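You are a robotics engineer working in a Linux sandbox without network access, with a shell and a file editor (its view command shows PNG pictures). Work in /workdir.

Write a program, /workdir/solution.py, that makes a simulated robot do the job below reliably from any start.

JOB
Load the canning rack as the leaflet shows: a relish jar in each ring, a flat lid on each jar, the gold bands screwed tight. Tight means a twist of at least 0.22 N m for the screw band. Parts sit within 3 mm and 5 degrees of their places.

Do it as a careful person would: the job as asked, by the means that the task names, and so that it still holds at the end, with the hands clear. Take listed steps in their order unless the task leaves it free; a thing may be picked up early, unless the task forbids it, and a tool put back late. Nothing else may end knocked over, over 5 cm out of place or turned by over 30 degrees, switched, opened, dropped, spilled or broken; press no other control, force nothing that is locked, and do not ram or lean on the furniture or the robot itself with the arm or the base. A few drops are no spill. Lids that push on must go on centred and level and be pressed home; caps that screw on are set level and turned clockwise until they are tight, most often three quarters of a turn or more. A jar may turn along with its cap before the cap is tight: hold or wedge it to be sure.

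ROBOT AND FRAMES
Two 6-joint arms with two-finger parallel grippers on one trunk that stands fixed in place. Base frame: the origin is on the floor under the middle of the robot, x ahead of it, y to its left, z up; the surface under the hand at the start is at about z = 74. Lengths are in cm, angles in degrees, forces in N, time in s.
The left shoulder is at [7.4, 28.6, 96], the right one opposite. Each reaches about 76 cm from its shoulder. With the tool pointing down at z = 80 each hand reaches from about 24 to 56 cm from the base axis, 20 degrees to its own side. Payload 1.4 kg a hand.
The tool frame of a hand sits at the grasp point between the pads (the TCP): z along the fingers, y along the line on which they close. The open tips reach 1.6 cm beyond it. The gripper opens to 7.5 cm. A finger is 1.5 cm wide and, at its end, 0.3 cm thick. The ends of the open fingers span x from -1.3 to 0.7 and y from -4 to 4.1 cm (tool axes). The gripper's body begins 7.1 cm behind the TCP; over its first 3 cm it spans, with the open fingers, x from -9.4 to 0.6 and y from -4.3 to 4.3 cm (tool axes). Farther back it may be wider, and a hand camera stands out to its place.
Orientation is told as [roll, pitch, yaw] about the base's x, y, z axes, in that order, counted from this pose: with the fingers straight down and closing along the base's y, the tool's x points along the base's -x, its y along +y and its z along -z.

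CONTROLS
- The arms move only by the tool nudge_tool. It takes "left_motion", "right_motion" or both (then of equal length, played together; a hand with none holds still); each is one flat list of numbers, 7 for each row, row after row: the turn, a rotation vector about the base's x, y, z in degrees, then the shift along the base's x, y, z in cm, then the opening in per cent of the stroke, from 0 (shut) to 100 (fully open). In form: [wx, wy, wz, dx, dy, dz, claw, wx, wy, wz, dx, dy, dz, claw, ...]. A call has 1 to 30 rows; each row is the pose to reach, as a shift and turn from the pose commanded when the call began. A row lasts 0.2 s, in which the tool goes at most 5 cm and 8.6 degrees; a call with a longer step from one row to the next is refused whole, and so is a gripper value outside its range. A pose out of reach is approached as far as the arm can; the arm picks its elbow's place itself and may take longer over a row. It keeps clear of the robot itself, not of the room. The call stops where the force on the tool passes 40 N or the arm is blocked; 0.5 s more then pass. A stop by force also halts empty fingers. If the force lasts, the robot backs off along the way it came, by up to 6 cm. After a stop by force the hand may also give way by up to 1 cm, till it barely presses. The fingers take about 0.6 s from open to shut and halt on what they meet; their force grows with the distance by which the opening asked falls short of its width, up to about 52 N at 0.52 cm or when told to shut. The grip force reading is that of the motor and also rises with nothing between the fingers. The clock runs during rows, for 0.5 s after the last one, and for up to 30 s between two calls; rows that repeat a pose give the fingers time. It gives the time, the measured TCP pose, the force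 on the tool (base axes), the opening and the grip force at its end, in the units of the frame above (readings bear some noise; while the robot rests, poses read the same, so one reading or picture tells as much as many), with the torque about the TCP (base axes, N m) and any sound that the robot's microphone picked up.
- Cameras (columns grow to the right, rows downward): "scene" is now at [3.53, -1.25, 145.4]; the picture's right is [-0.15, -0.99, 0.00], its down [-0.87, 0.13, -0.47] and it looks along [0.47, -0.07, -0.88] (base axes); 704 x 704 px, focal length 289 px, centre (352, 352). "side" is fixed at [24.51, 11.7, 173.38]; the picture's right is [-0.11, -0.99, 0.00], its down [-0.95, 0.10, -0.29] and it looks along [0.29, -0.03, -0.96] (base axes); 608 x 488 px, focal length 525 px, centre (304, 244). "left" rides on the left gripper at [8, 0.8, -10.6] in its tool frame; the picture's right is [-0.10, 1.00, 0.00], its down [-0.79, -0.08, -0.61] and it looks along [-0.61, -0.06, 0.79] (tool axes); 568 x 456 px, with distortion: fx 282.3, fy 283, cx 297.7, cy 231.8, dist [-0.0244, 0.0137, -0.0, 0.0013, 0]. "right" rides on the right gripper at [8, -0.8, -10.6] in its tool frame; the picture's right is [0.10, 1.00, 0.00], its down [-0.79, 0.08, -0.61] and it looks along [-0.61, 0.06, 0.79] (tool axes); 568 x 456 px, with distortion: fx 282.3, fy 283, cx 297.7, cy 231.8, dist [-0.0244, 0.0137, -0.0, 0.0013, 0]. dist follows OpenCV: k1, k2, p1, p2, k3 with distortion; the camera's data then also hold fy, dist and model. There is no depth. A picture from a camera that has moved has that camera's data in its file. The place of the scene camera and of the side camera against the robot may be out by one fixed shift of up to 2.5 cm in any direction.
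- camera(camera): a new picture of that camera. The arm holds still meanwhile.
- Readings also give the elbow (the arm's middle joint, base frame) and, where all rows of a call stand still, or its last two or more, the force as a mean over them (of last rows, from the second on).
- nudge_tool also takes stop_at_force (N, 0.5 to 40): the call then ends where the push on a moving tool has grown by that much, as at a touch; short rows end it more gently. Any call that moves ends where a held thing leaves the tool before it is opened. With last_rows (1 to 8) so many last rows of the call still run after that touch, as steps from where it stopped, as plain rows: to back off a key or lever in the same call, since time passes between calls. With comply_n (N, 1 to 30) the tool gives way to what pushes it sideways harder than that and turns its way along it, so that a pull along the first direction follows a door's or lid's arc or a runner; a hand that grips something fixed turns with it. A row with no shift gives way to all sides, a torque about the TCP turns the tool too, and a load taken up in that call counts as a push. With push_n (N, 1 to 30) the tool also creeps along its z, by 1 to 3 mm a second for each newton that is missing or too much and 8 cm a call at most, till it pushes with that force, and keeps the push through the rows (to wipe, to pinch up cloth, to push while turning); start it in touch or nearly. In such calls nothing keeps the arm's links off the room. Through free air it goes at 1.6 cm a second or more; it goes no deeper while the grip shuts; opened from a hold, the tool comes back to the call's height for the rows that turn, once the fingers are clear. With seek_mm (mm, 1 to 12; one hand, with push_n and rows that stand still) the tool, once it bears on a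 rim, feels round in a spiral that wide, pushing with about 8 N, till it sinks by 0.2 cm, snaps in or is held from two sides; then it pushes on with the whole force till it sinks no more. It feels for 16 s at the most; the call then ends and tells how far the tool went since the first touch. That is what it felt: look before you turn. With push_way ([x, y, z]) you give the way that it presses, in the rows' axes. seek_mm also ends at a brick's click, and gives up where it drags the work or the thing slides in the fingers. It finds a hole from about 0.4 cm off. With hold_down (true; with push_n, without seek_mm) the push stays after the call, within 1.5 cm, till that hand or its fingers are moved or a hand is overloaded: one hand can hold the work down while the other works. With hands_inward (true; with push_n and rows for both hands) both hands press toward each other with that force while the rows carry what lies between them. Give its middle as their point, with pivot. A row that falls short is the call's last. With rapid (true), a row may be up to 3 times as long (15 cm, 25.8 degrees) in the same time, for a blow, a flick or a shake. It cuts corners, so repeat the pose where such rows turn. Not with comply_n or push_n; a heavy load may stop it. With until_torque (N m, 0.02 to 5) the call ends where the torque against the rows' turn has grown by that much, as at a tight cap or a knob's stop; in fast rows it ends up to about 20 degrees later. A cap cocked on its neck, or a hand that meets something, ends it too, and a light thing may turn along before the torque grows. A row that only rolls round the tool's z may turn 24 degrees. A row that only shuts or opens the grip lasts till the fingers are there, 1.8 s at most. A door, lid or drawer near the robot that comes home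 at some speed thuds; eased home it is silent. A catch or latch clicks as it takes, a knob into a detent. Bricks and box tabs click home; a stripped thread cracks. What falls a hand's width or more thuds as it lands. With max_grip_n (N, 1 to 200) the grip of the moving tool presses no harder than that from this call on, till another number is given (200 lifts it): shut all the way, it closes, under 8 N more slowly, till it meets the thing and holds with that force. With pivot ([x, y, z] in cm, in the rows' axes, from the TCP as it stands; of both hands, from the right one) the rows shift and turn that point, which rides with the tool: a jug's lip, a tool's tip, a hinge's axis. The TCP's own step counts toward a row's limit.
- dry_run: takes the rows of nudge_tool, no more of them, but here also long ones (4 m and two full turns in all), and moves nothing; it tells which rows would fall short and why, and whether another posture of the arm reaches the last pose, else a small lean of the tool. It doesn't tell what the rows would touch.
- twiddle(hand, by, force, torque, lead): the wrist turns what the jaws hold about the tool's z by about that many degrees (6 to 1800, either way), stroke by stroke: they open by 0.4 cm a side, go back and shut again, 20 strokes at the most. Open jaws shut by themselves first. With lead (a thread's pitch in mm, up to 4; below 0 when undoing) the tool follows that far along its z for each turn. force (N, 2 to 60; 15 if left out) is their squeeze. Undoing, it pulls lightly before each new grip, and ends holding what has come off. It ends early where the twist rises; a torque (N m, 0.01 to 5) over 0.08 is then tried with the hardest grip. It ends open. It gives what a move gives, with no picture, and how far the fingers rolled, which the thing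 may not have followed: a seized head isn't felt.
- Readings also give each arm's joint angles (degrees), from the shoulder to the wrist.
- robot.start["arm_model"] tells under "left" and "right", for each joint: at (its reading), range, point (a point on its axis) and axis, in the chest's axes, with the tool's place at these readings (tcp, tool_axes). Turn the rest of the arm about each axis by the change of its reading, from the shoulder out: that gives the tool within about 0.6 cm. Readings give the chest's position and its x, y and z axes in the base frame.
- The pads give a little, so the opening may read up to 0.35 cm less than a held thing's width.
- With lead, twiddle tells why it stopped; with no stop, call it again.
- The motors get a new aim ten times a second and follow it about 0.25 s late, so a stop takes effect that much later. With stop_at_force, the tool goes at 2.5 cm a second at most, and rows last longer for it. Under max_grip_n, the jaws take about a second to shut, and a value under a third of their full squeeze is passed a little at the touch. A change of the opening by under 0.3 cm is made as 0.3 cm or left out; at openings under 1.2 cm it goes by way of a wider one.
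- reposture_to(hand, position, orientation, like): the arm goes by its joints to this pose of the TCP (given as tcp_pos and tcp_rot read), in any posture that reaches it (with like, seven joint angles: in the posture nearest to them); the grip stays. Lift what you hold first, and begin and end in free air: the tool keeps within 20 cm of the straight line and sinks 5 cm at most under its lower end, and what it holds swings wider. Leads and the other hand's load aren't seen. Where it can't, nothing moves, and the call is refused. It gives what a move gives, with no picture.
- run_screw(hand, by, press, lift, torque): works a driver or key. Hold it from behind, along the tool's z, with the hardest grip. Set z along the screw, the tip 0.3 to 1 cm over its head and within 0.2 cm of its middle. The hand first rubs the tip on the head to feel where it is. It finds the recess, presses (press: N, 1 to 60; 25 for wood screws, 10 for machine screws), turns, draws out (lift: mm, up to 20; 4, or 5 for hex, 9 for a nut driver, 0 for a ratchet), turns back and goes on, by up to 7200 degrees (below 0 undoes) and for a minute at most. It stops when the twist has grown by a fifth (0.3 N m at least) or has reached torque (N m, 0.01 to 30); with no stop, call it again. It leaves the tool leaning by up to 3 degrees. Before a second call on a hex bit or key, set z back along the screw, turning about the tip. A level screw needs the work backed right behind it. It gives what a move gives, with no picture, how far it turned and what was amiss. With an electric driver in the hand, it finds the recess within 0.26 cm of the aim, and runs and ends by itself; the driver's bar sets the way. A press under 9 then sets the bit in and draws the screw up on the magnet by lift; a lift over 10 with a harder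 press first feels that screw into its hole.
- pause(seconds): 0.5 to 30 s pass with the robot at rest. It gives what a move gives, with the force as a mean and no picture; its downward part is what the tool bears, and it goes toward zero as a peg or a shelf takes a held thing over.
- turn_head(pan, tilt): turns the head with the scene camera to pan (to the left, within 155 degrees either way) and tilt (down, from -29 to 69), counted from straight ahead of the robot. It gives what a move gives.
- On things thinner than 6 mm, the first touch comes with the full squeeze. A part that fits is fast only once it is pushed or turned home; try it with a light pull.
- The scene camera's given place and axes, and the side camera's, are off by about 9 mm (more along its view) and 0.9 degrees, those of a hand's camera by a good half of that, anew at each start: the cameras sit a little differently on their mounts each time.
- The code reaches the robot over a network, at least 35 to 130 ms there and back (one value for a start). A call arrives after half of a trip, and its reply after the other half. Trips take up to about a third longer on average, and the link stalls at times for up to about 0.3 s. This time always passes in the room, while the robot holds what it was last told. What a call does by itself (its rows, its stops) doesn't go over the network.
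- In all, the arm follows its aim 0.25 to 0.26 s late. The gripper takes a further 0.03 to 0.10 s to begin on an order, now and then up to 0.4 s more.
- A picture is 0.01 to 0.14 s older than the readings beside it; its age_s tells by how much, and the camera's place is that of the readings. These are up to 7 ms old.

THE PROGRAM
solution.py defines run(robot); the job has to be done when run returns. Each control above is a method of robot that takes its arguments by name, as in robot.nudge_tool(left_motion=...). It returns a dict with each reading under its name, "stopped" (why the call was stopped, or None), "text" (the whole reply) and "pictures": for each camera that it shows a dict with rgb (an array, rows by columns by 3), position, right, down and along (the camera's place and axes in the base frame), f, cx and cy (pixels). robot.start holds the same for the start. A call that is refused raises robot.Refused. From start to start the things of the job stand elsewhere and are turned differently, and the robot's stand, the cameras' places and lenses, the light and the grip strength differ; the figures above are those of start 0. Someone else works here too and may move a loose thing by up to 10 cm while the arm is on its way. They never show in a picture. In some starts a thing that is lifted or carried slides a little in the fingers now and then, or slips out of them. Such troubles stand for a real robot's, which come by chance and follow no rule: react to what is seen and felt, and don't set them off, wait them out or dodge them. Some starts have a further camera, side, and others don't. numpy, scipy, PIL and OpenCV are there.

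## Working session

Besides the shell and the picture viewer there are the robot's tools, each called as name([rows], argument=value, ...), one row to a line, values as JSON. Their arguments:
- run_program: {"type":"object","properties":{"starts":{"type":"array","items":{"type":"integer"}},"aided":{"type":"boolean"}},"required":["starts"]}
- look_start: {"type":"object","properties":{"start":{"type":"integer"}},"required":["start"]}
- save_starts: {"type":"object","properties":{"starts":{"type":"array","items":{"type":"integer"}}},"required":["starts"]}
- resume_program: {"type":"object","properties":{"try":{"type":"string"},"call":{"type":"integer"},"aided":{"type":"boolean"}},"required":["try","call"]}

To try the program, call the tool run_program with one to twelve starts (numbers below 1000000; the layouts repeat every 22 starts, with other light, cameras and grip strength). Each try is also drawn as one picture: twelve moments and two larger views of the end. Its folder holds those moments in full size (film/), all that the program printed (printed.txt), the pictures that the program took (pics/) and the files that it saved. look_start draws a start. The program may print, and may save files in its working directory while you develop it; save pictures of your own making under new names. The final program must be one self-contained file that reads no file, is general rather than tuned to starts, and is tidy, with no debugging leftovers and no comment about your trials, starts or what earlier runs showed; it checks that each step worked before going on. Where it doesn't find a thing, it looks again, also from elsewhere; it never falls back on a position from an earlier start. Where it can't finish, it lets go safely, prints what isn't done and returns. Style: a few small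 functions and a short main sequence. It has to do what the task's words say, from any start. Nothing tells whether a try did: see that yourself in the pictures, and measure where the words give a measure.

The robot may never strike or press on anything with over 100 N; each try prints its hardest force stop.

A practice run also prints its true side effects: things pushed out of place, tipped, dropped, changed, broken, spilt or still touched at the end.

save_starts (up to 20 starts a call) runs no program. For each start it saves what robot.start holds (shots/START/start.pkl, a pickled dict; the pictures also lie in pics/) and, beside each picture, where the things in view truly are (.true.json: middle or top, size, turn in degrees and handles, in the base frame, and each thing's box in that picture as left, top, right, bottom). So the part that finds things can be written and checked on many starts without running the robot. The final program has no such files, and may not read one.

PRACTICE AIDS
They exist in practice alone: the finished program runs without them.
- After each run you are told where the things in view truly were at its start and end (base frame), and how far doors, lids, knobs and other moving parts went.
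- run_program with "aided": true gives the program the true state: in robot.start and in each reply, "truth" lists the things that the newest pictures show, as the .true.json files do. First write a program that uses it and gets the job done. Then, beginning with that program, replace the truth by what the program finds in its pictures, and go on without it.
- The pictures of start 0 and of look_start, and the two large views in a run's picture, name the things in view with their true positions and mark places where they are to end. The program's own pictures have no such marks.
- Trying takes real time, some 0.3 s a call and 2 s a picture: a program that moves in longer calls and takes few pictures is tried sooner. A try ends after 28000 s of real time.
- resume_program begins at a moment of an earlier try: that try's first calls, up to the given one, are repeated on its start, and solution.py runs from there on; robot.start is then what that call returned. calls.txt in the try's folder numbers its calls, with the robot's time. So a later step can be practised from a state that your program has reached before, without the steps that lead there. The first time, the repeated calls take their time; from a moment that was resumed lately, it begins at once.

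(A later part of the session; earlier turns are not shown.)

View /workdir/view/a.png

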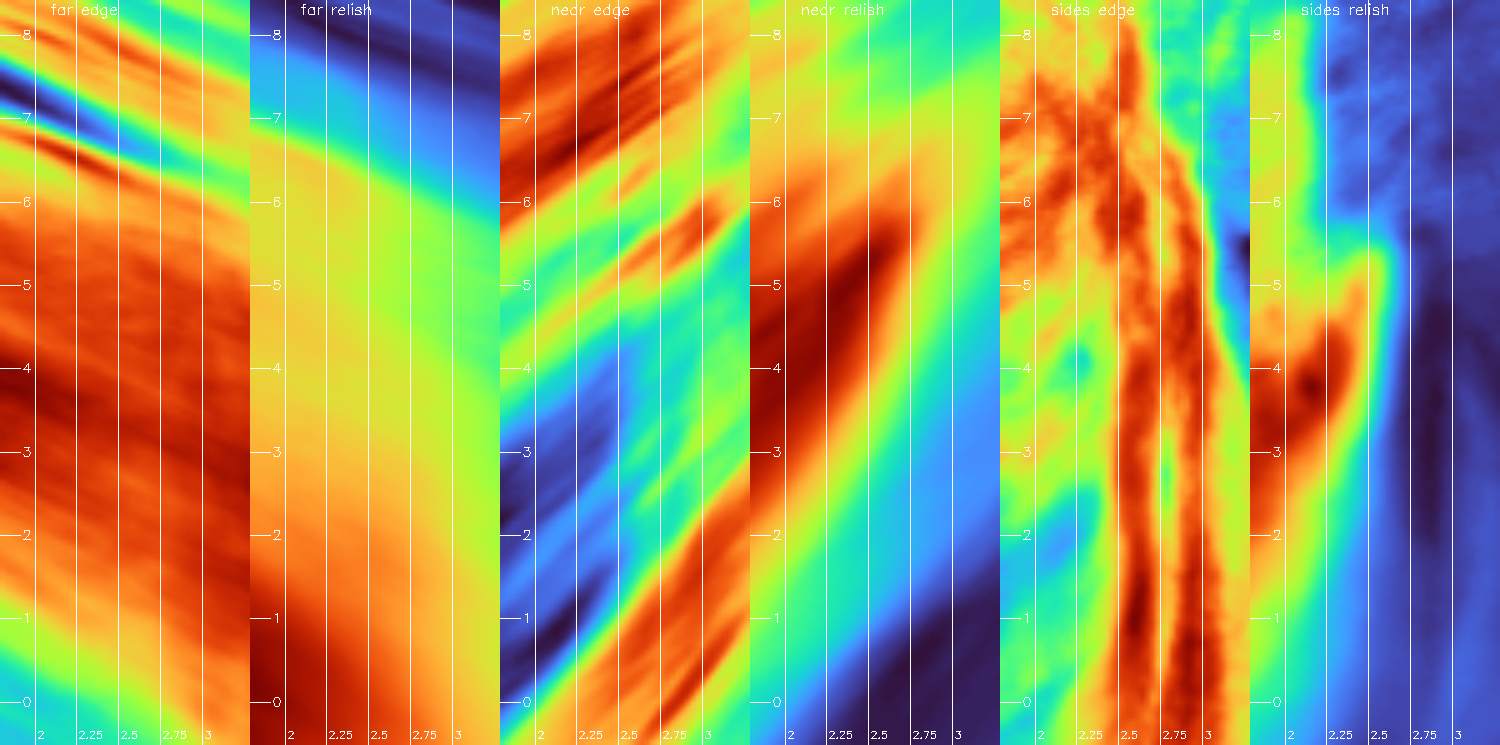

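```bash
cd /workdir && ls && wc -l src/*.py dev/*.py && cat src/a_core.py src/b_vision.py
```

```text
__pycache__
dev
out.txt
pics
runs
shots
solution.py
src
start0
view
   136 src/a_core.py
   121 src/b_vision.py
   102 src/c_rack.py
   150 src/d_arm.py
   124 src/e_bench.py
   166 src/f_plan.py
   382 src/g_skills.py
    28 dev/cal.py
    41 dev/carve.py
    17 dev/data.py
    97 dev/dbg.py
    14 dev/e1.py
    50 dev/e10.py
    36 dev/e11.py
    21 dev/e12.py
    26 dev/e2.py
    22 dev/e3.py
    16 dev/e4.py
    42 dev/e5.py
    21 dev/e6.py
    24 dev/e7.py
    36 dev/e8.py
    12 dev/e9.py
    25 dev/gt.py
    17 dev/kin0.py
    15 dev/lay.py
    56 dev/lib0.py
    12 dev/mont.py
   296 dev/old_core.py
    24 dev/ov.py
    28 dev/plan_view.py
    14 dev/show.py
    38 dev/sim.py
    17 dev/t1.py
     9 dev/t10.py
     9 dev/t11.py
    24 dev/t12.py
    10 dev/t13.py
     5 dev/t14.py
    18 dev/t15.py
    17 dev/t16.py
    10 dev/t17.py
    19 dev/t18.py
    21 dev/t19.py
    41 dev/t2.py
    19 dev/t20.py
     7 dev/t3.py
    18 dev/t4.py
    21 dev/t5.py
    15 dev/t6.py
    22 dev/t7.py
    24 dev/t8.py
    29 dev/t9.py
   103 dev/vis0.py
  2667 total
import collections
import copy
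import functools
import itertools

import cv2
import numpy as np
from scipy.ndimage import distance_transform_edt, map_coordinates
from scipy.optimize import least_squares
from scipy.spatial import cKDTree
from scipy.spatial.transform import Rotation, Slerp

TABLE = 74.0
PLATE, PEG = TABLE + 0.8, TABLE + 2.2
DOT_PITCH = 1.4
RING = np.array([4.78, 4.78, 0])
KINDS = ("jar", "lid", "band")
SIZE = {"rack": (11, 0), "jar": (2.95, 7.8), "lid": (2.55, 0.3), "band": (2.9, 1.4)}
CELLS = np.moveaxis(np.mgrid[0:110, -75:90, TABLE:TABLE + 1][..., 0], 0, -1)
STIFFNESS = np.array([80, 80, 80, 10, 10, 10])
LIMITS = np.array([165, 78, 76, 110])
UP = np.array([0.0, 0.0, 1.0])
DOWN = np.diag([-1.0, 1.0, -1.0])
SIDE = {"left": 1, "right": -1}
MOUNT = {"left": ([8.0, 0.79, -10.68], [-28.46, -31.38, 91.76]),
         "right": ([8.0, -0.79, -10.68], [-30.58, -27.72, 81.09])}
APEX = np.array([0.55, 3.9, 1.55])
ERROR_SCALE = np.array([1.5, 2.5, 2.5, 2.5, 2.5, 2.5, 3, 3, 3, 0.8, 0.8, 0.6, 0.6, 0.6, 0.6, 0.6, 0.6])


def rot(vector):
    return Rotation.from_rotvec(vector, degrees=True).as_matrix()


def rotvec(matrix):
    return Rotation.from_matrix(matrix).as_rotvec(degrees=True)


def spin(angle):
    return rot(np.multiply.outer(angle, UP))


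def aim(heading, pitch):
    """Tool axes with the jaws closing level and the fingers leaning by pitch toward heading."""
    return spin(heading) @ rot([0, -pitch, 0]) @ DOWN


def heading_of(axes):
    return np.degrees(np.arctan2(-axes[0, 1], axes[1, 1]))


def wrap(angle, period=360):
    return (angle + period / 2) % period - period / 2


def span(a, b):
    """Level distance."""
    return np.linalg.norm((a - b)[..., :2], axis=-1)


def forward(side, joints, error=np.zeros(17)):
    """Tool poses for rows of joint angles; error holds joint offsets, sag, base lean and base shift."""
    a = np.atleast_2d(joints)
    lean = np.radians(np.cumsum(a[:, 1:4], axis=1) - [0, 13.76, 0])
    levers = np.cumsum((np.sin(lean) * [0.46, 0.44, 0.42])[:, ::-1], axis=1)[:, ::-1]
    a = a + error[:6] + np.pad((levers - [0.7, 0.5, 0.1]) * error[6:9], ((0, 0), (1, 2)))
    axes = rot([error[9], error[10], 0])
    point = np.array([6, 30 * side, 96]) + error[11:14]
    x, y, z = np.eye(3)
    links = ((z, 0, [2, 0, 0]), (y, 0, [0, 0, 26.4]), (y, 90, [24.5, 0, 6]), (y, 90, [0, 0, -7.4]),
             (x, 0, [0, 0, 0]), (z, 0, [-4.4, 0, -16.63]))
    for angle, (axis, zero, link) in zip(a.T, links):
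        axes = axes @ rot(np.outer(angle - zero, axis))
        point = point + axes @ link
    return point, axes @ DOWN


def inverse(side, point, axes):
    """Joint angles for tool poses, and how far (cm) the arm is from being fully stretched."""
    wrist = point + axes @ [-4.4, 0, -16.63] - [6, 30 * side, 96]
    swing = np.degrees(np.arctan2(wrist[..., 1], wrist[..., 0]))
    lean, tip, roll = Rotation.from_matrix(spin(-swing) @ axes @ DOWN).as_euler("YXZ").T
    x = np.hypot(wrist[..., 0], wrist[..., 1]) - 2 + 7.4 * np.sin(lean)
    z = wrist[..., 2] + 7.4 * np.cos(lean)
    bend = np.arccos(np.clip((x * x + z * z - 26.4 ** 2 - 25.224 ** 2) / (2 * 26.4 * 25.224), -1, 1))
    shoulder = np.degrees(np.arctan2(x, z) - np.arctan2(25.224 * np.sin(bend), 26.4 + 25.224 * np.cos(bend)))
    elbow = np.degrees(bend) + 13.76
    joints = [swing, shoulder, elbow, np.degrees(lean) + 180 - shoulder - elbow, np.degrees(tip), np.degrees(roll)]
    return np.stack(joints, axis=-1), 51.624 - np.hypot(x, z)


class View:
    """A picture and the pose of its camera."""

    def __init__(self, picture):
        self.rgb = picture["rgb"].astype(np.float32)
        self.point = np.array(picture["position"], float)
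        self.axes = Rotation.from_matrix(np.array([picture[k] for k in ("right", "down", "along")]).T).as_matrix()
        self.lens = np.array([[picture["f"], 0, picture["cx"]], [0, picture.get("fy", picture["f"]), picture["cy"]],
                              [0, 0, 1.0]])
        self.dist = np.array(picture.get("dist", np.zeros(5)), float)

    def marks(self):
        return features(self.rgb)

    def project(self, points):
        local = (points - self.point) @ self.axes
        xy = local[..., :2] / np.maximum(local[..., 2:], 1e-3)
        r2 = np.minimum((xy ** 2).sum(-1, keepdims=True), 4)
        k1, k2, _, p2, _ = self.dist
        xy = xy * (1 + k1 * r2 + k2 * r2 ** 2 + 2 * p2 * xy[..., :1]) + r2 * [p2, 0]
        return xy * np.diag(self.lens)[:2] + self.lens[:2, 2]

    def shows(self, points):
        pixels = self.project(points)
        return ((pixels > 0) & (pixels < self.rgb.shape[1::-1])).all(-1)

    def rays(self, pixels):
        xy = cv2.undistortPoints(np.reshape(pixels, (-1, 1, 2)).astype(float), self.lens, self.dist)[:, 0]
        return np.c_[xy, np.ones(len(xy))] @ self.axes.T

    def on_level(self, pixels, z):
        rays = self.rays(pixels)
        return self.point + rays * (z - self.point[2]) / np.minimum(rays[:, 2:], -1e-3)

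    def sample(self, image, points):
        """Image values where the points appear; NaN outside the picture."""
        uv = np.clip(self.project(points), -9, 9999).astype(np.float32).reshape(-1, points.shape[-2], 2)
        values = cv2.remap(image, uv[..., 0], uv[..., 1], cv2.INTER_LINEAR, borderValue=(np.nan,) * 4)
        return values.reshape(points.shape[:-1] + image.shape[2:])


def circle(count):
    angle = np.linspace(0, 2 * np.pi, count, endpoint=False)
    return np.c_[np.cos(angle), np.sin(angle), np.zeros(count)]


# ---------------------------------------------------------------- finding the parts

RELISH, GOLD, PALE, LIGHT, ANY = np.eye(5)
OUTLINES = {
    "jar": [("far", 2.3, 5.75, 1.2 * RELISH - 0.3 * LIGHT), ("sides", 2.35, (2.0, 5.4), RELISH),
            ("near", 2.35, 0.6, 0.4 * RELISH), ("sides", 2.93, (1.0, 5.0), 0.4 * ANY), ("near", 2.9, 0.1, 0.3 * ANY)],
    "lid": [("far", 2.53, 0.3, 0.6 * PALE + 0.4 * ANY), ("near", 2.53, 0.25, 0.6 * PALE + 0.4 * ANY),
            ("far", 2.08, 0.3, -0.4 * LIGHT), ("far", 2.0, 0.18, 0.4 * LIGHT)],
    "band": [("far", 2.85, 1.38, GOLD), ("near", 2.93, 0.05, GOLD), ("near", 1.98, 1.4, -GOLD),
             ("far", 1.98, 1.4, -0.4 * LIGHT)],
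    "rack": [("far", 10.95, 0, PALE), ("near", 10.95, 0, PALE)]}


def features(rgb):
    """Per pixel, how much it looks like relish, gold and bare metal or paper, and its brightness."""
    red, green, blue = np.log(cv2.GaussianBlur(rgb, (0, 0), 0.7) + 8).transpose(2, 0, 1)
    bright = np.percentile(red, 90)
    lit = (red > bright - 0.7) & (red < 5.54)
    tint = green - 0.61 * red - 0.39 * blue
    tint -= np.median(tint[lit])
    warmth = red - blue - min(np.percentile((red - blue)[lit], 3), 0.25)
    gold = np.clip(tint / 0.22, 0, 1) * np.clip((red - green - 0.12) / 0.12, 0, 1)
    relish = np.clip(abs(tint) / 0.15, 0, 1) * np.clip(1 - 2 * gold * (warmth > 1), 0, 1)
    shine = cv2.morphologyEx(blue, cv2.MORPH_CLOSE, np.ones((5, 5))) - bright
    pale = np.clip((0.36 - warmth) / 0.2, 0, 1) * np.clip((shine + 0.9) / 0.35, 0, 1)
    return np.dstack([relish, gold, pale, 1.5 * green]).astype(np.float32)


def across_outline(view, kind, centres, reach):
    """For each stretch of the outline of a kind stood at each centre: the features just inside and just outside."""
    step = np.linspace(-1, 1, 20)
    toward = view.point - centres
    for part, radius, height, weights in OUTLINES[kind]:
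        angle = {"near": 1.35 * step, "far": np.pi + 1.6 * step, "sides": 1.4 * np.sign(step)}[part]
        angle = np.arctan2(toward[:, 1:2], toward[:, :1]) + angle
        outward = np.stack([np.cos(angle), np.sin(angle), 0 * angle], axis=-1)
        heights = np.interp(abs(step), [0, 1], np.broadcast_to(height, 2))
        points = centres[:, None] + outward * radius + UP * heights[:, None]
        normal = np.cross(UP if part == "sides" else np.cross(UP, outward), points - view.point)
        normal *= np.sign((normal * outward).sum(-1, keepdims=True)) / np.linalg.norm(normal, axis=-1, keepdims=True)
        yield view.sample(view.marks, points - reach * normal), view.sample(view.marks, points + reach * normal), weights


def presence(view, kind, centres):
    """How fully the colour of a kind fills its outline and stops there."""
    total, most = 0, 0
    for inner, outer, weights in across_outline(view, kind, centres, 0.9 if kind == "rack" else 0.45):
        colour = abs(weights[:3])
        if colour.any():
            inner, outer = (inner, outer) if weights[:3].sum() > 0 else (outer, inner)
            total, most = total + np.nan_to_num((inner - [1, 1, 1.7, 0] * outer)[..., :3] @ colour).mean(1), most + colour.sum()
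    return total / most


def contrast(view, kind, centres, reach):
    """How sharply the picture changes across the outline of a kind."""
    total = 0
    for inner, outer, weights in across_outline(view, kind, centres, reach):
        jump = np.tanh(np.nan_to_num(inner - outer))
        total = total + (jump @ weights[:4] + abs(jump[..., 3]) * weights[4]).mean(1)
    return total / sum(abs(weights).sum() for *_, weights in OUTLINES[kind])


def grid(centre, radius, step):
    offsets = np.mgrid[-radius:radius + 1e-6:step, -radius:radius + 1e-6:step, 0:1].reshape(3, -1).T
    return centre + offsets[np.linalg.norm(offsets, axis=1) < radius + 1e-6]


def fit(view, kind, guess, radius, doubt=0.3):
    """The foot of a part near guess, whose height is in doubt by so much, and how clearly it shows."""
    centres = grid(guess, radius, 0.25)
    best = centres[np.argmax(contrast(view, kind, centres, 0.35))]
    ray = (best - view.point) / np.linalg.norm(best - view.point)
    across = np.cross(ray, UP) / np.linalg.norm(ray[:2])
    steps = np.mgrid[-2:3, -2:3, -2:3].reshape(3, -1).T @ [2.5 * ray, across, np.cross(ray, across)]
    for reach in (0.25, 0.16, 0.1, 0.1):
        centres = best + steps * reach / 3
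        scores = contrast(view, kind, centres, reach) - 0.01 * ((centres[:, 2] - guess[2]) / doubt) ** 2
        weights = np.exp((scores - scores.max()) / 0.004)
        best = weights @ centres / weights.sum()
    return best, contrast(view, kind, best[None], 0.2)[0]


def blank(view, foot, radius, height):
    """Takes the pixels of an upright cylinder out of the view's features."""
    outline = view.project(foot + np.vstack([circle(16) * radius + UP * z for z in (0, height)]))
    cv2.fillConvexPoly(view.marks, cv2.convexHull(outline.astype(np.int32)), (0, 0, 0, 0))


def spot(view, kind, centres, count, least=0.3):
    """Up to count places where a kind shows, clearest first; each is blanked once it is found."""
    found, centres = [], centres[view.shows(centres)]
    while len(found) < count and len(centres):
        scores = np.concatenate([presence(view, kind, some) for some in np.array_split(centres, len(centres) // 4000 + 1)])
        if scores.max() < least:
            break
        found.append(centres[np.argmax(scores)])
        blank(view, found[-1], SIZE[kind][0], min(SIZE[kind][1], 6))
        centres = centres[(scores > least / 2) & (np.linalg.norm(centres - found[-1], axis=1) > 5)]
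    return found


def read_table(view, centre):
    """Cells of the table that show wood, paper, and paper that stands up; the rack at centre tells what white is."""
    red, _, blue = np.log(cv2.GaussianBlur(view.rgb, (0, 0), 1) + 8).transpose(2, 0, 1)
    warmth = view.sample(red - blue, CELLS) - np.percentile(view.sample(red - blue, grid(centre, 9, 0.5)), 30)
    away = span(CELLS, centre)
    brown = warmth > 0.78 * np.nanpercentile(warmth[abs(away - 15) < 2], 70)
    white = (warmth < 0.23) & (view.sample(red, CELLS) > np.percentile(red, 90) - 0.8) & (away > 13)
    wood, paper, standing = np.zeros((3, *away.shape), np.uint8)
    for mask in (brown, white):
        solid = cv2.morphologyEx(mask.astype(np.uint8), cv2.MORPH_OPEN, np.ones((3, 3)))
        for contour in cv2.findContours(solid, cv2.RETR_EXTERNAL, cv2.CHAIN_APPROX_NONE)[0]:
            if cv2.contourArea(contour) > 300:
                upright = mask is white and CELLS[contour[:, 0, 1], 0, 0].max() > 85
                cv2.fillPoly(standing if upright else paper if mask is white else wood, [contour], 1)
                if upright:
                    cv2.fillConvexPoly(standing, cv2.convexHull(contour), 1)
    return wood > 0, paper + standing > 0, standing > 0
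```

```bash
cd /workdir && cat src/c_rack.py src/d_arm.py
```

```text
# ---------------------------------------------------------------- the rack and the fingers as landmarks

def largest_blob(mask):
    _, labels, stats, _ = cv2.connectedComponentsWithStats(mask.astype(np.uint8))
    return np.nonzero(labels == 1 + np.argmax(stats[1:, 4]))


def finger_apexes(red):
    """Pixels of the two open fingertips, dark against a bright background."""
    red = cv2.GaussianBlur(red, (0, 0), 0.7)
    apexes = []
    for left, lean in ((170, 0.35), (320, -0.45)):
        area = red[150:300, left:left + 120]
        level = 0.65 * np.percentile(area[-30:], 20) + 0.35 * np.median(area[:50])
        v, u = largest_blob(cv2.morphologyEx((area < level).astype(np.uint8), cv2.MORPH_OPEN, np.ones((3, 3))))
        top = np.argmin(v - lean * u)
        u, v = u[top] + left, v[top] + 150
        zoom = cv2.resize(red[v - 8:v + 9, u - 8:u + 9], None, fx=8, fy=8, interpolation=cv2.INTER_CUBIC)
        b, a = largest_blob(zoom < np.percentile(zoom, [8, 60]).mean())
        end = b - lean * a < (b - lean * a).min() + 16
        apexes.append([u - 8.5 + (a[end].mean() + 0.5) / 8, v - 8.5 + (b[end].mean() + 0.5) / 8])
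    return np.array(apexes)


def dark_dots(view):
    grey = cv2.GaussianBlur(view.rgb.mean(2), (0, 0), 0.6)
    paper = cv2.morphologyEx(grey, cv2.MORPH_CLOSE, cv2.getStructuringElement(cv2.MORPH_ELLIPSE, (17, 17)))
    _, _, stats, centres = cv2.connectedComponentsWithStats((grey < 0.55 * paper).astype(np.uint8))
    width, height, area = stats[:, 2:].T
    round_ = (area > 0.45 * width * height) & (np.maximum(width, height) < 2.8 * np.minimum(width, height))
    return centres[(area >= 4) & (area < 260) & round_]


def index_dots(flat):
    """Whole lattice indices of the plate's dots, grown outward from a regular patch."""
    gaps, near = cKDTree(flat).query(flat, 5)
    pitch = np.median(gaps[:, 1:3])
    steps = (flat[near[:, 1:]] - flat[:, None]) @ [1, 1j]
    regular = abs(abs(steps) / pitch - 1) < 0.15
    turn = np.angle((steps[regular] ** 4).sum()) / 4
    seeds = flat[regular.all(1)]
    if not len(seeds) or not 0.7 < pitch / DOT_PITCH < 1.4:
        return None
    seed = seeds[np.argmin(np.linalg.norm(seeds - seeds.mean(0), axis=1))]
    index = (flat - seed) @ spin(np.degrees(turn))[:2, :2] / pitch
    for radius, slack in ((2.3, 0.25), (3.5, 0.25), (5, 0.2), (7, 0.2), (10, 0.15), (20, 0.13), (20, 0.13)):
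        whole = np.round(index)
        keep = (np.linalg.norm(index - whole, axis=1) < slack) & (np.linalg.norm(whole, axis=1) < radius)
        warp = cv2.findHomography(flat[keep], whole[keep])[0] if keep.sum() > 5 else None
        if warp is None:
            return None
        index = cv2.perspectiveTransform(flat[None], warp)[0]
    return whole, keep, seed, np.degrees(turn)


def fit_camera(view, points, pixels):
    point, axes = view.point, view.axes

    def misses(change):
        view.point, view.axes = point + change[:3], rot(change[3:]) @ axes
        return (view.project(points) - pixels).ravel()

    return np.median(abs(misses(least_squares(misses, np.zeros(6), loss="soft_l1", f_scale=0.5).x)))


def sight_rack(view, centre, yaw):
    """The camera's pose in the frame of the rack, from the dots and the rim of its plate, or None."""
    pixels = dark_dots(view)
    flat = view.on_level(pixels, PLATE)[:, :2]
    near = np.linalg.norm(flat - centre[:2], axis=1) < 16
    lattice = index_dots(flat[near]) if near.sum() > 25 else None
    if lattice is None or lattice[1].sum() < 25:
        return None
    whole, keep, seed, turn = lattice
    frame = spin(yaw + wrap(turn - yaw, 90))
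    dots = np.c_[whole[keep] * DOT_PITCH, np.zeros(keep.sum())] @ spin(turn).T @ frame
    local = copy.copy(view)
    local.point, local.axes = (view.point - [*seed, PLATE]) @ frame, frame.T @ view.axes
    fit_camera(local, dots, pixels[near][keep])
    red, blue = view.rgb[..., 0], view.rgb[..., 2]
    warmth = np.where(red > 60, (red - blue) / (red + blue + 20), np.nan)
    middles = (np.mgrid[-7:8, -7:8, 0:1].reshape(3, -1).T + np.round(dots.mean(0) / DOT_PITCH)) * DOT_PITCH
    inner, outer = (local.sample(warmth, middles[:, None] + circle(90) * radius) for radius in (10.5, 11.3))
    stray = (np.linalg.norm(dots - middles[:, None], axis=2) > 11).sum(1)
    middle = middles[np.argmax(np.nansum(np.clip(outer - inner, -0.2, 0.2), axis=1) - 0.2 * stray)]
    local.point = local.point - middle
    inside = np.linalg.norm(dots - middle, axis=1) < 10
    if inside.sum() < 20 or fit_camera(local, (dots - middle)[inside], pixels[near][keep][inside]) > 0.6:
        return None
    return local.point, local.axes


def handle_marks(view, centre, yaw):
    """How clearly a picture shows the bars of the handles toward yaw and opposite it, grey against the wood."""
    warmth = np.log(view.rgb[..., 0] + 8) - np.log(view.rgb[..., 2] + 8)
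    bars = centre + np.array([[(x, y, 4.3) for y in np.linspace(-2, 2, 12)] for x in (11.25, -11.25)]) @ spin(yaw).T
    across = np.cross(spin(yaw)[:, 1], bars - view.point)
    across /= np.linalg.norm(across, axis=-1, keepdims=True)
    bar, *sides = (view.sample(warmth, bars + across * shift) for shift in (0, 0.45, -0.45))
    return np.nansum(np.clip(np.minimum(*sides) - bar, 0, 1))


# ---------------------------------------------------------------- the arms

class Trouble(Exception):
    """A step did not go as planned."""


class Arm:
    """One arm, addressed in true poses: its readings are corrected by a model fitted to its camera's views."""

    def __init__(self, robot, name):
        self.robot, self.name, self.side = robot, name, SIDE[name]
        self.shoulder = np.array([6.0, 30 * self.side, 96])
        self.error, self.mount = np.zeros(17), np.array(MOUNT[name][0])
        self.claw, self.load, self.sightings = 100, None, []
        self.take(robot.start)
        self.sent, self.goal, self.trim = self.read, self.pose, np.zeros(6)

    def take(self, reply):
        axes = Rotation.from_euler("xyz", reply[self.name + "_tcp_rot"], degrees=True).as_matrix() @ DOWN
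        self.read = np.array(reply[self.name + "_tcp_pos"]), axes
        self.width = reply[self.name + "_grip_width"]
        self.twist = reply[self.name + "_moment"][2]
        self.reply = reply

    @property
    def pose(self):
        return self.to_true(*self.read)

    def bearing(self, point):
        return np.degrees(np.arctan2(point[..., 1] - self.shoulder[1], point[..., 0] - self.shoulder[0]))

    def to_true(self, point, axes):
        joints, _ = inverse(self.side, point, axes)
        (plain,), (plain_axes,) = forward(self.side, joints)
        (true,), (true_axes,) = forward(self.side, joints, self.error)
        return true + point - plain, true_axes @ plain_axes.T @ axes

    def to_read(self, point, axes):
        read, read_axes = point, axes
        for _ in range(4):
            true, true_axes = self.to_true(read, read_axes)
            read, read_axes = read + point - true, axes @ true_axes.T @ read_axes
        return read, read_axes

    def pressing(self, point, axes, force):
        """The pose to command so that the soft joints hold the tool at this pose and press it down with force."""
        joints, _ = inverse(self.side, point, axes)
        points, turned = forward(self.side, joints + np.vstack([np.zeros(6), np.eye(6) * 0.01]))
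        torques = force * (points[0, 2] - points[1:, 2]) / 100 / np.radians(0.01)
        (bent,), (bent_axes,) = forward(self.side, joints + np.degrees(torques / STIFFNESS))
        return point + bent - points[0], bent_axes @ turned[0].T @ axes

    def look(self):
        view = View(self.robot.camera(camera=self.name)["pictures"][self.name])
        axes = view.axes @ rot(MOUNT[self.name][1]).T
        view.read = view.point - axes @ MOUNT[self.name][0], axes
        return self.locate(view)

    def locate(self, view):
        view.tool = point, axes = self.to_true(*view.read)
        view.point = point + axes @ self.mount
        view.axes = axes @ rot(self.error[14:]) @ rot(MOUNT[self.name][1])
        return view

    def find_mount(self, views):
        """Places the camera on the hand from where the open fingertips appear."""
        view = self.locate(views[0])
        rays = view.rays(finger_apexes(np.max([v.rgb[..., 0] for v in views], axis=0))) @ view.tool[1]
        rays /= np.linalg.norm(rays[:, ::2], axis=1, keepdims=True)
        self.mount = APEX * [1, 0, 1] - rays.mean(0) * 2 * APEX[1] / (rays[1, 1] - rays[0, 1])

    def send(self, poses, **options):
        """Plays read poses as rows."""
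        for first in range(0, len(poses), 30):
            point, axes = self.sent
            rows = [[*rotvec(a @ axes.T), *(p - point), self.claw] for p, a in poses[first:first + 30]]
            self.take(self.robot.nudge_tool(**{self.name + "_motion": np.ravel(rows).tolist()}, **options))
            self.sent = poses[first + len(rows) - 1]
            if self.reply["stopped"] or "out of reach" in self.reply["text"]:
                self.sent, self.goal, self.trim = self.read, self.pose, np.zeros(6)
                raise Trouble(f"the {self.name} arm stopped: {self.reply['stopped'] or 'out of reach'}")

    def follow(self, path, speed=10, rest=1, press=0):
        """An eased move through true poses at about speed cm/s."""
        self.goal = path[-1]
        path = [self.to_read(*pose) for pose in path]
        path = [self.sent] + [self.pressing(p + self.trim[:3], rot(self.trim[3:]) @ a, press) for p, a in path]
        points, turns = np.array([p for p, _ in path]), Rotation.from_matrix([a for _, a in path])
        times = np.maximum(np.linalg.norm(np.diff(points, axis=0), axis=1) / speed, (turns[1:] * turns[:-1].inv()).magnitude() / 0.68)
        times = np.r_[0, np.cumsum(times + 1e-4)]
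        steps = np.minimum(np.arange(1, 400) / 3, 1)
        count = np.searchsorted([np.minimum(steps[:n], steps[:n][::-1]).sum() for n in range(400)], times[-1] / 0.2)
        shares = np.cumsum(np.minimum(steps[:count], steps[:count][::-1]))
        moments = np.r_[shares / shares[-1], [1] * rest] * times[-1]
        rows = np.array([np.interp(moments, times, column) for column in points.T]).T
        self.send(list(zip(rows, Slerp(times, turns)(moments).as_matrix())))

    def move(self, point, axes=None, **options):
        self.follow([(point, self.goal[1] if axes is None else axes)], **options)

    def rise(self, height, **options):
        self.move(self.goal[0] + UP * height, **options)

    def jaws(self, claw, force=200):
        self.claw = claw
        self.send([self.sent] * (2 if claw else 5), max_grip_n=force)

    def settle(self, within=0.06):
        """Takes out what friction and load leave between the goal and the readings."""
        target, target_axes = self.to_read(*self.goal)
        for _ in range(4):
            miss = np.r_[target - self.read[0], rotvec(target_axes @ self.read[1].T)]
            if np.linalg.norm(miss[:3]) < within and np.linalg.norm(miss[3:]) < 10 * within:
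                break
            if np.linalg.norm(self.trim[:3] + miss[:3]) > 2.2:
                raise Trouble(f"something holds the {self.name} hand back")
            self.trim += 0.8 * miss
            self.send([(self.sent[0] + 0.8 * miss[:3], rot(0.8 * miss[3:]) @ self.sent[1])] * 2)

    def reaches(self, points, axes):
        """How many cm of stretch the arm has to spare at these poses; below zero where it cannot take them."""
        joints, _ = inverse(self.side, points, axes)
        plain, plain_axes = forward(self.side, joints)
        true, true_axes = forward(self.side, joints, self.error)
        joints, slack = inverse(self.side, points + plain - true, plain_axes @ true_axes.transpose(0, 2, 1) @ axes)
        return np.minimum(slack - 0.3, (LIMITS - abs(joints[:, 2:])).min(1) / 4)


def calibrate(arms, centre):
    """Fits the errors of the arms to their sightings of the rack; returns its centre, its turn and each misfit."""
    def misfits(values):
        rows = []
        for arm, error in zip(arms, values[3:].reshape(-1, 17) * ERROR_SCALE):
            reads, read_axes, places, frames = map(np.array, zip(*arm.sightings))
            points, axes = forward(arm.side, inverse(arm.side, reads, read_axes)[0], error)
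            racks = axes @ rot(error[14:]) @ rot(MOUNT[arm.name][1]) @ frames.transpose(0, 2, 1)
            middles = points + axes @ arm.mount - np.einsum("nij,nj->ni", racks, places)
            turns = rotvec(spin(-values[2]) @ racks)
            rows.append(np.c_[(middles - [*values[:2], PLATE]) / 0.08, turns / 0.2])
        return np.vstack(rows)

    _, axes, _, frame = arms[0].sightings[0]
    start = np.r_[centre[:2], heading_of(axes @ rot(MOUNT[arms[0].name][1]) @ frame.T), np.zeros(17 * len(arms))]
    values = least_squares(lambda v: np.r_[misfits(v).ravel(), v[3:]], start, loss="soft_l1", f_scale=2).x
    for arm, error in zip(arms, values[3:].reshape(-1, 17) * ERROR_SCALE):
        arm.error = error
        arm.goal = arm.to_true(*arm.sent)
    return np.array([*values[:2], PLATE]), values[2], np.linalg.norm(misfits(values), axis=1)
```

```bash
cd /workdir && cat src/e_bench.py src/f_plan.py
```

```text
# ---------------------------------------------------------------- what stands where

def chain(corners, gap):
    """Points at most gap apart along a polyline."""
    corners = np.array(corners, float)
    return np.vstack([np.linspace(a, b, int(np.linalg.norm(b - a) / gap) + 1, endpoint=False)
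                      for a, b in zip(corners, corners[1:])] + [corners[-1:]])


def depth_in_hull(points):
    """For each cell of the table, how far it lies inside the hull of the points; below zero outside."""
    hull = np.zeros(CELLS.shape[:2], np.uint8)
    cv2.fillConvexPoly(hull, cv2.convexHull(np.round(points - CELLS[0, 0])[:, 1::-1].astype(np.int32)), 1)
    return distance_transform_edt(hull) - distance_transform_edt(hull == 0)


@functools.lru_cache
def hand_balls(claw):
    """Balls (x, y, z, radius) in the tool's frame that outline the hand."""
    x, z = chain([(0.7, -6.6), (0.65, 1.5), (-0.4, 1.5), (-1.5, 0), (-3, -2), (-4.3, -3.3), (-8.6, -5), (-8.6, -6.6)], 1).T
    inner = np.full_like(x, claw * 0.0375)
    fingers = [np.c_[x, side * y, z, 0 * x] for side in (1, -1) for y in (inner, inner + np.interp(z, [-6, 1.5], [2, 0.3]))]
    body = chain([(x, y, -7.8, 0.7) for x, y in ((-0.1, 3.6), (-8.7, 3.6), (-8.7, -3.6), (-0.1, -3.6), (-0.1, 3.6))], 1.5)
    wrist = chain([(-4.4, 0, -10.5, 3), (-4.4, 0, -16.6, 4), (-4.4, 0, -24, 4)], 3)
    return np.vstack([*fingers, body, wrist, chain([(-1.5, 0, -12.2, 0.9), (7, 0, -11.8, 0.9)], 1.5), [(8.8, 0, -11.7, 1.9)]])


class Bench:
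    """The rack, how far each ring has got (0 empty to 4 tight), the loose parts and the room for the hands."""

    def __init__(self, view, centre, yaw=0.0):
        self.centre, self.yaw = self.home = centre, yaw
        self.held = [0, 0, 0, 0]
        self.loose = {kind: [] for kind in KINDS}
        self.pegs, self.seen = [], list(centre + circle(12) * 9)
        self.wood, self.paper, self.standing = read_table(view, centre)
        self.map_room()

    def ring(self, index):
        return self.centre + spin(self.yaw + 90 * index) @ RING

    def handle(self, end):
        return self.centre + spin(self.yaw + end) @ [10.9, 0, 0]

    def moved(self, centre, yaw):
        other = copy.copy(self)
        other.centre, other.yaw = centre, yaw
        return other

    def wanted(self, kind):
        return sum(stage <= KINDS.index(kind) for stage in self.held)

    def sight(self, view):
        """Takes the rack's pose from a hand's picture, if that shows enough of the plate."""
        seen = sight_rack(view, self.centre, self.yaw)
        if seen:
            frame = view.axes @ seen[1].T
            self.centre, self.yaw = view.point - frame @ seen[0], heading_of(frame)
        return bool(seen)

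    def map_room(self):
        """For each cell, how much free table lies round it, and how much room a hand has above it."""
        self.seen += sum(self.loose.values(), [])
        wood, robot = list(CELLS[self.wood]), [(x, y, 0) for x in (0, 32) for y in (42, -42)]
        self.table = np.minimum(depth_in_hull(self.seen + wood), distance_transform_edt(~self.paper))
        self.room = np.minimum(np.maximum(depth_in_hull(wood + robot), 7.5 + depth_in_hull(self.seen + robot)),
                               distance_transform_edt(~self.standing))

    def posts(self, skip=None):
        """Upright cylinders (x, y, radius, top) around all that stands about, but for the part at skip."""
        parts = [(*foot[:2], SIZE[kind][0], foot[2] + SIZE[kind][1]) for kind in KINDS for foot in self.loose[kind]]
        parts += [(*self.ring(i)[:2], 2.95, PLATE + 7.7 + 0.15 * stage) for i, stage in enumerate(self.held) if stage]
        parts = [part for part in parts if skip is None or np.hypot(*(skip[:2] - part[:2])) > 2]
        handles = [self.handle(end) + spin(self.yaw) @ (0, y, 0) for end in (0, 180) for y in (-1.8, -0.6, 0.6, 1.8)]
        return np.array(parts + [(*self.centre[:2], 11, PLATE + 0.2), (-986, 0, 1000, 89.5)]
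                        + [(*self.ring(i)[:2], 3.5, PLATE + 2.9) for i in range(4)]
                        + [(*point[:2], 0.7, PLATE + 4.5) for point in handles]
                        + [(*peg[:2], *size) for peg in self.pegs + self.loose["lid"] for size in ((5, TABLE + 1.3), (1.5, PEG))])

    def gaps(self, points, axes, balls, skip=None):
        """For each pose and ball: its distance beside and above each post, and its distance to the room's bounds."""
        centres = points[:, None] + balls[:, :3] @ np.swapaxes(axes, -1, -2)
        x, y, radius, top = self.posts(skip).T
        beside = np.hypot(centres[..., :1] - x, centres[..., 1:2] - y) - radius
        room = map_coordinates(self.room, np.moveaxis(centres - CELLS[0, 0], -1, 0)[:2], order=1)
        return beside, centres[..., 2:] - top, np.minimum(room, np.where(balls[:, 3], centres[..., 2] - TABLE, 9))

    def clearance(self, points, axes, claw, skip=None):
        """How far the hand stays from everything at each pose."""
        balls = hand_balls(claw)
        beside, above, room = self.gaps(points, axes, balls, skip)
        gap = np.where((beside > 0) & (above > 0), np.hypot(beside, above), np.maximum(beside, above)).min(-1)
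        return (np.minimum(gap, room) - balls[:, 3]).min(1)

    def nearest_free(self, arm, point, axes):
        """The place nearest to point, on its level, that the hand can take with these axes."""
        points = grid(point, 36, 1.5)
        points = points[arm.reaches(points, np.broadcast_to(axes, (len(points), 3, 3))) > 1.5]
        for place in points[np.argsort(np.linalg.norm(points - point, axis=1))]:
            if self.clearance(place[None], axes, 100)[0] > 1.2:
                return place
        raise Trouble("no room for the hand")


def travel(arm, bench, point, axes, **options):
    """Takes the hand to a pose: up, across no higher than needed to clear everything, and down."""
    start, start_axes = arm.goal
    headings = [arm.bearing(p) + wrap(heading_of(a @ DOWN) - arm.bearing(p)) for p, a in (arm.goal, (point, axes))]
    shares = np.linspace(0, 1, int(max(np.linalg.norm(point - start) / 1.5, abs(headings[1] - headings[0]) / 8)) + 2)
    leans = Rotation.from_matrix([spin(-headings[0]) @ start_axes, spin(-headings[1]) @ axes])
    turns = spin(np.interp(shares, [0, 1], headings)) @ Slerp([0, 1], leans)(shares).as_matrix()
    points = start + np.outer(shares, point - start)
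    balls = hand_balls(arm.claw or 80)
    if arm.load:
        kind, foot, upright = arm.load
        balls = np.vstack([balls, np.c_[foot + circle(12) * SIZE[kind][0] @ upright.T, np.zeros(12)]])
    beside, above, _ = bench.gaps(points, turns, balls)
    lifts = np.where(beside < balls[:, 3:] + 1.5, balls[:, 3:] + 1.3 - above, 0).max((1, 2))
    apart = np.maximum(abs(np.subtract.outer(*[np.arange(len(shares))] * 2)) - 1, 0)
    points[:, 2] = np.maximum(points[:, 2], np.where(lifts > 0, points[:, 2] + lifts - 1.5 * apart, 0).max(1))
    arm.trim = np.zeros(6)
    arm.follow([*zip(points, turns), (point, axes)], **{"speed": 10 if arm.load else 18, **options})


# ---------------------------------------------------------------- choosing grips

Grip = collections.namedtuple("Grip", "pad height claw force width")
Plan = collections.namedtuple("Plan", "cost arm grip pitch heading")
BODY = Grip((-0.2, 0, 0.7), 4.7, 100, 200, 5.82)
NECK = Grip((-0.2, 0, 1.3), 7.0, 96, 200, 5.05)
LID = Grip((0.25, 0, 1.25), 0.15, 84, 16, 5.05)
BAND = Grip((0.2, 0, 1.1), 0.8, 94, 36, 5.7)
HOLD = Grip((-0.3, 0, 1.45), 4.7, 94, 28, 5.82)
TURN = Grip((-0.2, 0, 1.3), 1.0, 92, 200, 5.7)
HANDLE = Grip((-0.3, 0, 0.9), 2.6, 94, 200, 4.9)
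GRIPS = {"jar": (BODY, NECK), "lid": (LID,), "band": (BAND,)}
SEAT = {"jar": 0, "lid": 7.65, "band": 6.7}
PITCHES = np.array([8, 15, 20, 25, 30, 35, 40, 45, 49, 53, 58, 63, 68, 72, 75])
SWINGS = np.arange(-100, 101, 10)
FACING_PITCHES = ((54, 51), (58, 46), (58, 54), (63, 40))
PARK = np.array([25.0, 40, 101])
STAND_OFF, HOVER, TWEAK = 4.5, 5.0, 6


def hand_at(foot, grip, axes):
    return foot + UP * grip.height - axes @ grip.pad


def efforts(arm, bench, foot, grip, headings, pitch, hover=0):
    """For each heading, how awkward it is to hold a part there; infinite where the hand cannot."""
    axes = aim(headings, pitch)
    points = hand_at(foot, grip, axes)
    before = points + UP * hover if hover else points - axes[..., 2] * STAND_OFF
    spare = np.minimum(arm.reaches(points, axes), arm.reaches(before, axes))
    spare[span(points - 10 * axes[..., 2], PARK * [1, -arm.side, 1]) < 22] = 0
    gap = np.zeros(len(points))
    if spare.max() > 0:
        gap[spare > 0] = bench.clearance(points[spare > 0], axes[spare > 0], grip.claw, foot)
    cost = 0.012 * abs(wrap(headings - arm.bearing(foot))) + 0.05 * abs(pitch - 20)
    return np.where(gap > 0.3, cost + 5 * np.maximum(1.5 - gap, 0) + 0.7 * np.maximum(2.5 - spare, 0), np.inf)


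def ways_to_hold(arms, bench, foot, grips, hover=0):
    """The easiest heading for each arm, grip and pitch that can hold a part at foot."""
    plans = {}
    for arm, grip, pitch in itertools.product(arms, grips, PITCHES):
        costs = efforts(arm, bench, foot, grip, arm.bearing(foot) + SWINGS, pitch, hover) + 4 * (grip is NECK)
        if np.isfinite(costs.min()):
            plans[arm, grip, pitch] = Plan(costs.min(), arm, grip, pitch, arm.bearing(foot) + SWINGS[np.argmin(costs)])
    return plans


def stroke(arm, bench, foot, pitch):
    """The headings, clockwise, of the longest stroke by which this arm can turn a band at foot."""
    headings = arm.bearing(foot) + np.arange(90, -91, -5)
    costs = efforts(arm, bench, foot, BAND, headings, pitch)
    runs = [[heading for heading, _ in run] for good, run in
            itertools.groupby(zip(headings, costs), lambda pair: np.isfinite(pair[1])) if good]
    return max(runs, key=len, default=[])


def ways_to_seat(arms, bench, kind, ring):
    foot = bench.ring(ring) + UP * SEAT[kind]
    plans = {key: plan for key, plan in ways_to_hold(arms, bench, foot, GRIPS[kind][:1], HOVER).items() if plan.pitch <= 45}
    if kind != "band":
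        return plans
    strokes = {key: stroke(plan.arm, bench, foot, plan.pitch) for key, plan in plans.items()}
    return {key: plans[key]._replace(cost=plans[key].cost + 30 / len(headings), heading=headings[0])
            for key, headings in strokes.items() if len(headings) > 6}


def cheapest(plans):
    return min(plans, key=lambda plan: plan.cost, default=Plan(np.inf, *[None] * 4))


def easiest_pair(picks, seats):
    """The cost, pick and seating of the easiest way that keeps one grip for both."""
    pairs = [(picks[key].cost + seats[key].cost, picks[key], seats[key]) for key in picks if key in seats]
    return min(pairs, key=lambda pair: pair[0], default=(np.inf, cheapest(picks.values()), None))


def next_move(arms, bench, kind):
    """A loose part, how to pick it up and the ring it is for, hardest ring first."""
    picks = [ways_to_hold(arms, bench, foot, GRIPS[kind]) for foot in bench.loose[kind]]
    seats = {ring: ways_to_seat(arms, bench, kind, ring) for ring in range(4) if bench.held[ring] == KINDS.index(kind)}
    for ring in sorted(seats, key=lambda ring: -cheapest(seats[ring].values()).cost):
        pairs = [easiest_pair(plans, seats[ring]) for plans in picks]
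        index = np.argmin([pair[0] for pair in pairs])
        if pairs[index][2]:
            return index, pairs[index][1], ring
    index = np.argmin([cheapest(plans.values()).cost for plans in picks])
    if not picks[index]:
        raise Trouble(f"no hand can get at a {kind}")
    return index, cheapest(picks[index].values()), ring


def plan_for(arm, bench, kind, foot, ring):
    """How this arm picks a part up and seats it; no seating if the part has to be brought nearer first."""
    picks = ways_to_hold([arm], bench, foot, GRIPS[kind])
    if not picks:
        raise Trouble(f"the {arm.name} hand cannot get at the {kind}")
    return easiest_pair(picks, ways_to_seat([arm], bench, kind, ring))[1:]


def free_spot(bench, kind, pick):
    """A clear place on the table, within easy reach, where the hand can set down what it holds, and its heading."""
    spots = CELLS[::3, ::3][bench.table[::3, ::3] > 6]
    posts = bench.posts()
    spots = spots[(span(spots[:, None], posts) - posts[:, 2]).min(1) > SIZE[kind][0] + 1.5]
    spots = spots[span(spots, pick.arm.goal[0]) < 30]
    ways = []
    for spot in spots:
        headings = pick.arm.bearing(spot) + SWINGS[5:-5]
        costs = efforts(pick.arm, bench, spot, pick.grip, headings, pick.pitch)
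        away = abs(span(spot, pick.arm.shoulder) - 52) + 0.3 * span(spot, pick.arm.goal[0])
        ways.append((costs.min() + 0.3 * away, spot, headings[np.argmin(costs)]))
    cost, spot, heading = min(ways, key=lambda way: way[0], default=(np.inf, None, None))
    if np.isinf(cost):
        raise Trouble(f"no free place for the {kind}")
    return spot, heading


def way_to_tighten(arms, bench, ring):
    """How one hand can hold a jar while the other, facing it, turns the band: a plan for each."""
    foot, ways = bench.ring(ring), []
    for (holder, turner), (low, high) in itertools.product((arms, arms[::-1]), FACING_PITCHES):
        headings = -90 * holder.side + np.arange(-72, 73, 6)
        costs = efforts(holder, bench, foot, HOLD, headings, low) + np.max(
            [efforts(turner, bench, foot + UP * SEAT["band"], TURN, headings + 180 + turn, high) for turn in (TWEAK, -TWEAK)], 0)
        best = np.argmin(costs)
        ways.append((Plan(costs[best], holder, HOLD, low, headings[best]), Plan(0, turner, TURN, high, headings[best] + 180)))
    return min(ways, key=lambda way: way[0].cost)


def place_to_tighten(arms, bench, ring):
    """The nearest pose of the rack at which both hands get at this ring with ease."""
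    spots = CELLS[::2, ::2][(bench.table[::2, ::2] > 11) | (span(CELLS[::2, ::2], bench.home[0]) < 1.5)]
    spots = [spot + UP * (PLATE - TABLE) for spot in spots if all(span(spot, peg) > 16.5 for peg in bench.pegs)]
    moves = itertools.product(spots, range(-165, 181, 15))
    for spot, turn in sorted(moves, key=lambda move: span(move[0], bench.centre) + 0.1 * abs(move[1])):
        moved = bench.moved(spot, bench.yaw + turn)
        near, far = sorted(span(moved.ring(ring), arm.shoulder) for arm in arms)
        if near + far < 117 and far < 68 and way_to_tighten(arms, moved, ring)[0].cost < 8:
            return spot, moved.yaw
    raise Trouble("no place where both hands reach the jar")


def route_to(bench, centre, yaw):
    """The bench at each step of sliding the rack to a pose, round the peg board."""
    turn = wrap(yaw - bench.yaw)
    shares = np.linspace(0, 1, int(max(span(centre, bench.centre) / 2, abs(turn) / 8)) + 2)
    points = bench.centre + np.outer(shares, centre - bench.centre) * [1, 1, 0]
    for peg in bench.pegs * 8:
        points[1:-1] += (points[1:-1] - peg) * [1, 1, 0] * np.maximum(17 / span(points[1:-1], peg) - 1, 0)[:, None]
    return [bench.moved(point, bench.yaw + share * turn) for point, share in zip(points, shares)]


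def way_to_slide(arms, route):
    """The grip on a handle that takes the rack farthest along a route: its plan, the handle and the stretch done."""
    ways = []
    for arm, end, facing, pitch in itertools.product(arms, (0, 180), (0, 180), (0, 10, 20, 33)):
        costs = [efforts(arm, stop, stop.handle(end), HANDLE, np.array([stop.yaw + end + facing]), pitch)[0] for stop in route]
        steps = np.argmax(np.r_[np.isinf(costs), True])
        if steps > 1:
            ways.append((Plan(max(costs[:steps]) - 10 * steps, arm, HANDLE, pitch, route[0].yaw + end + facing), end, route[:steps]))
    if not ways:
        raise Trouble("no hand can slide the rack")
    return min(ways, key=lambda way: way[0].cost)
```

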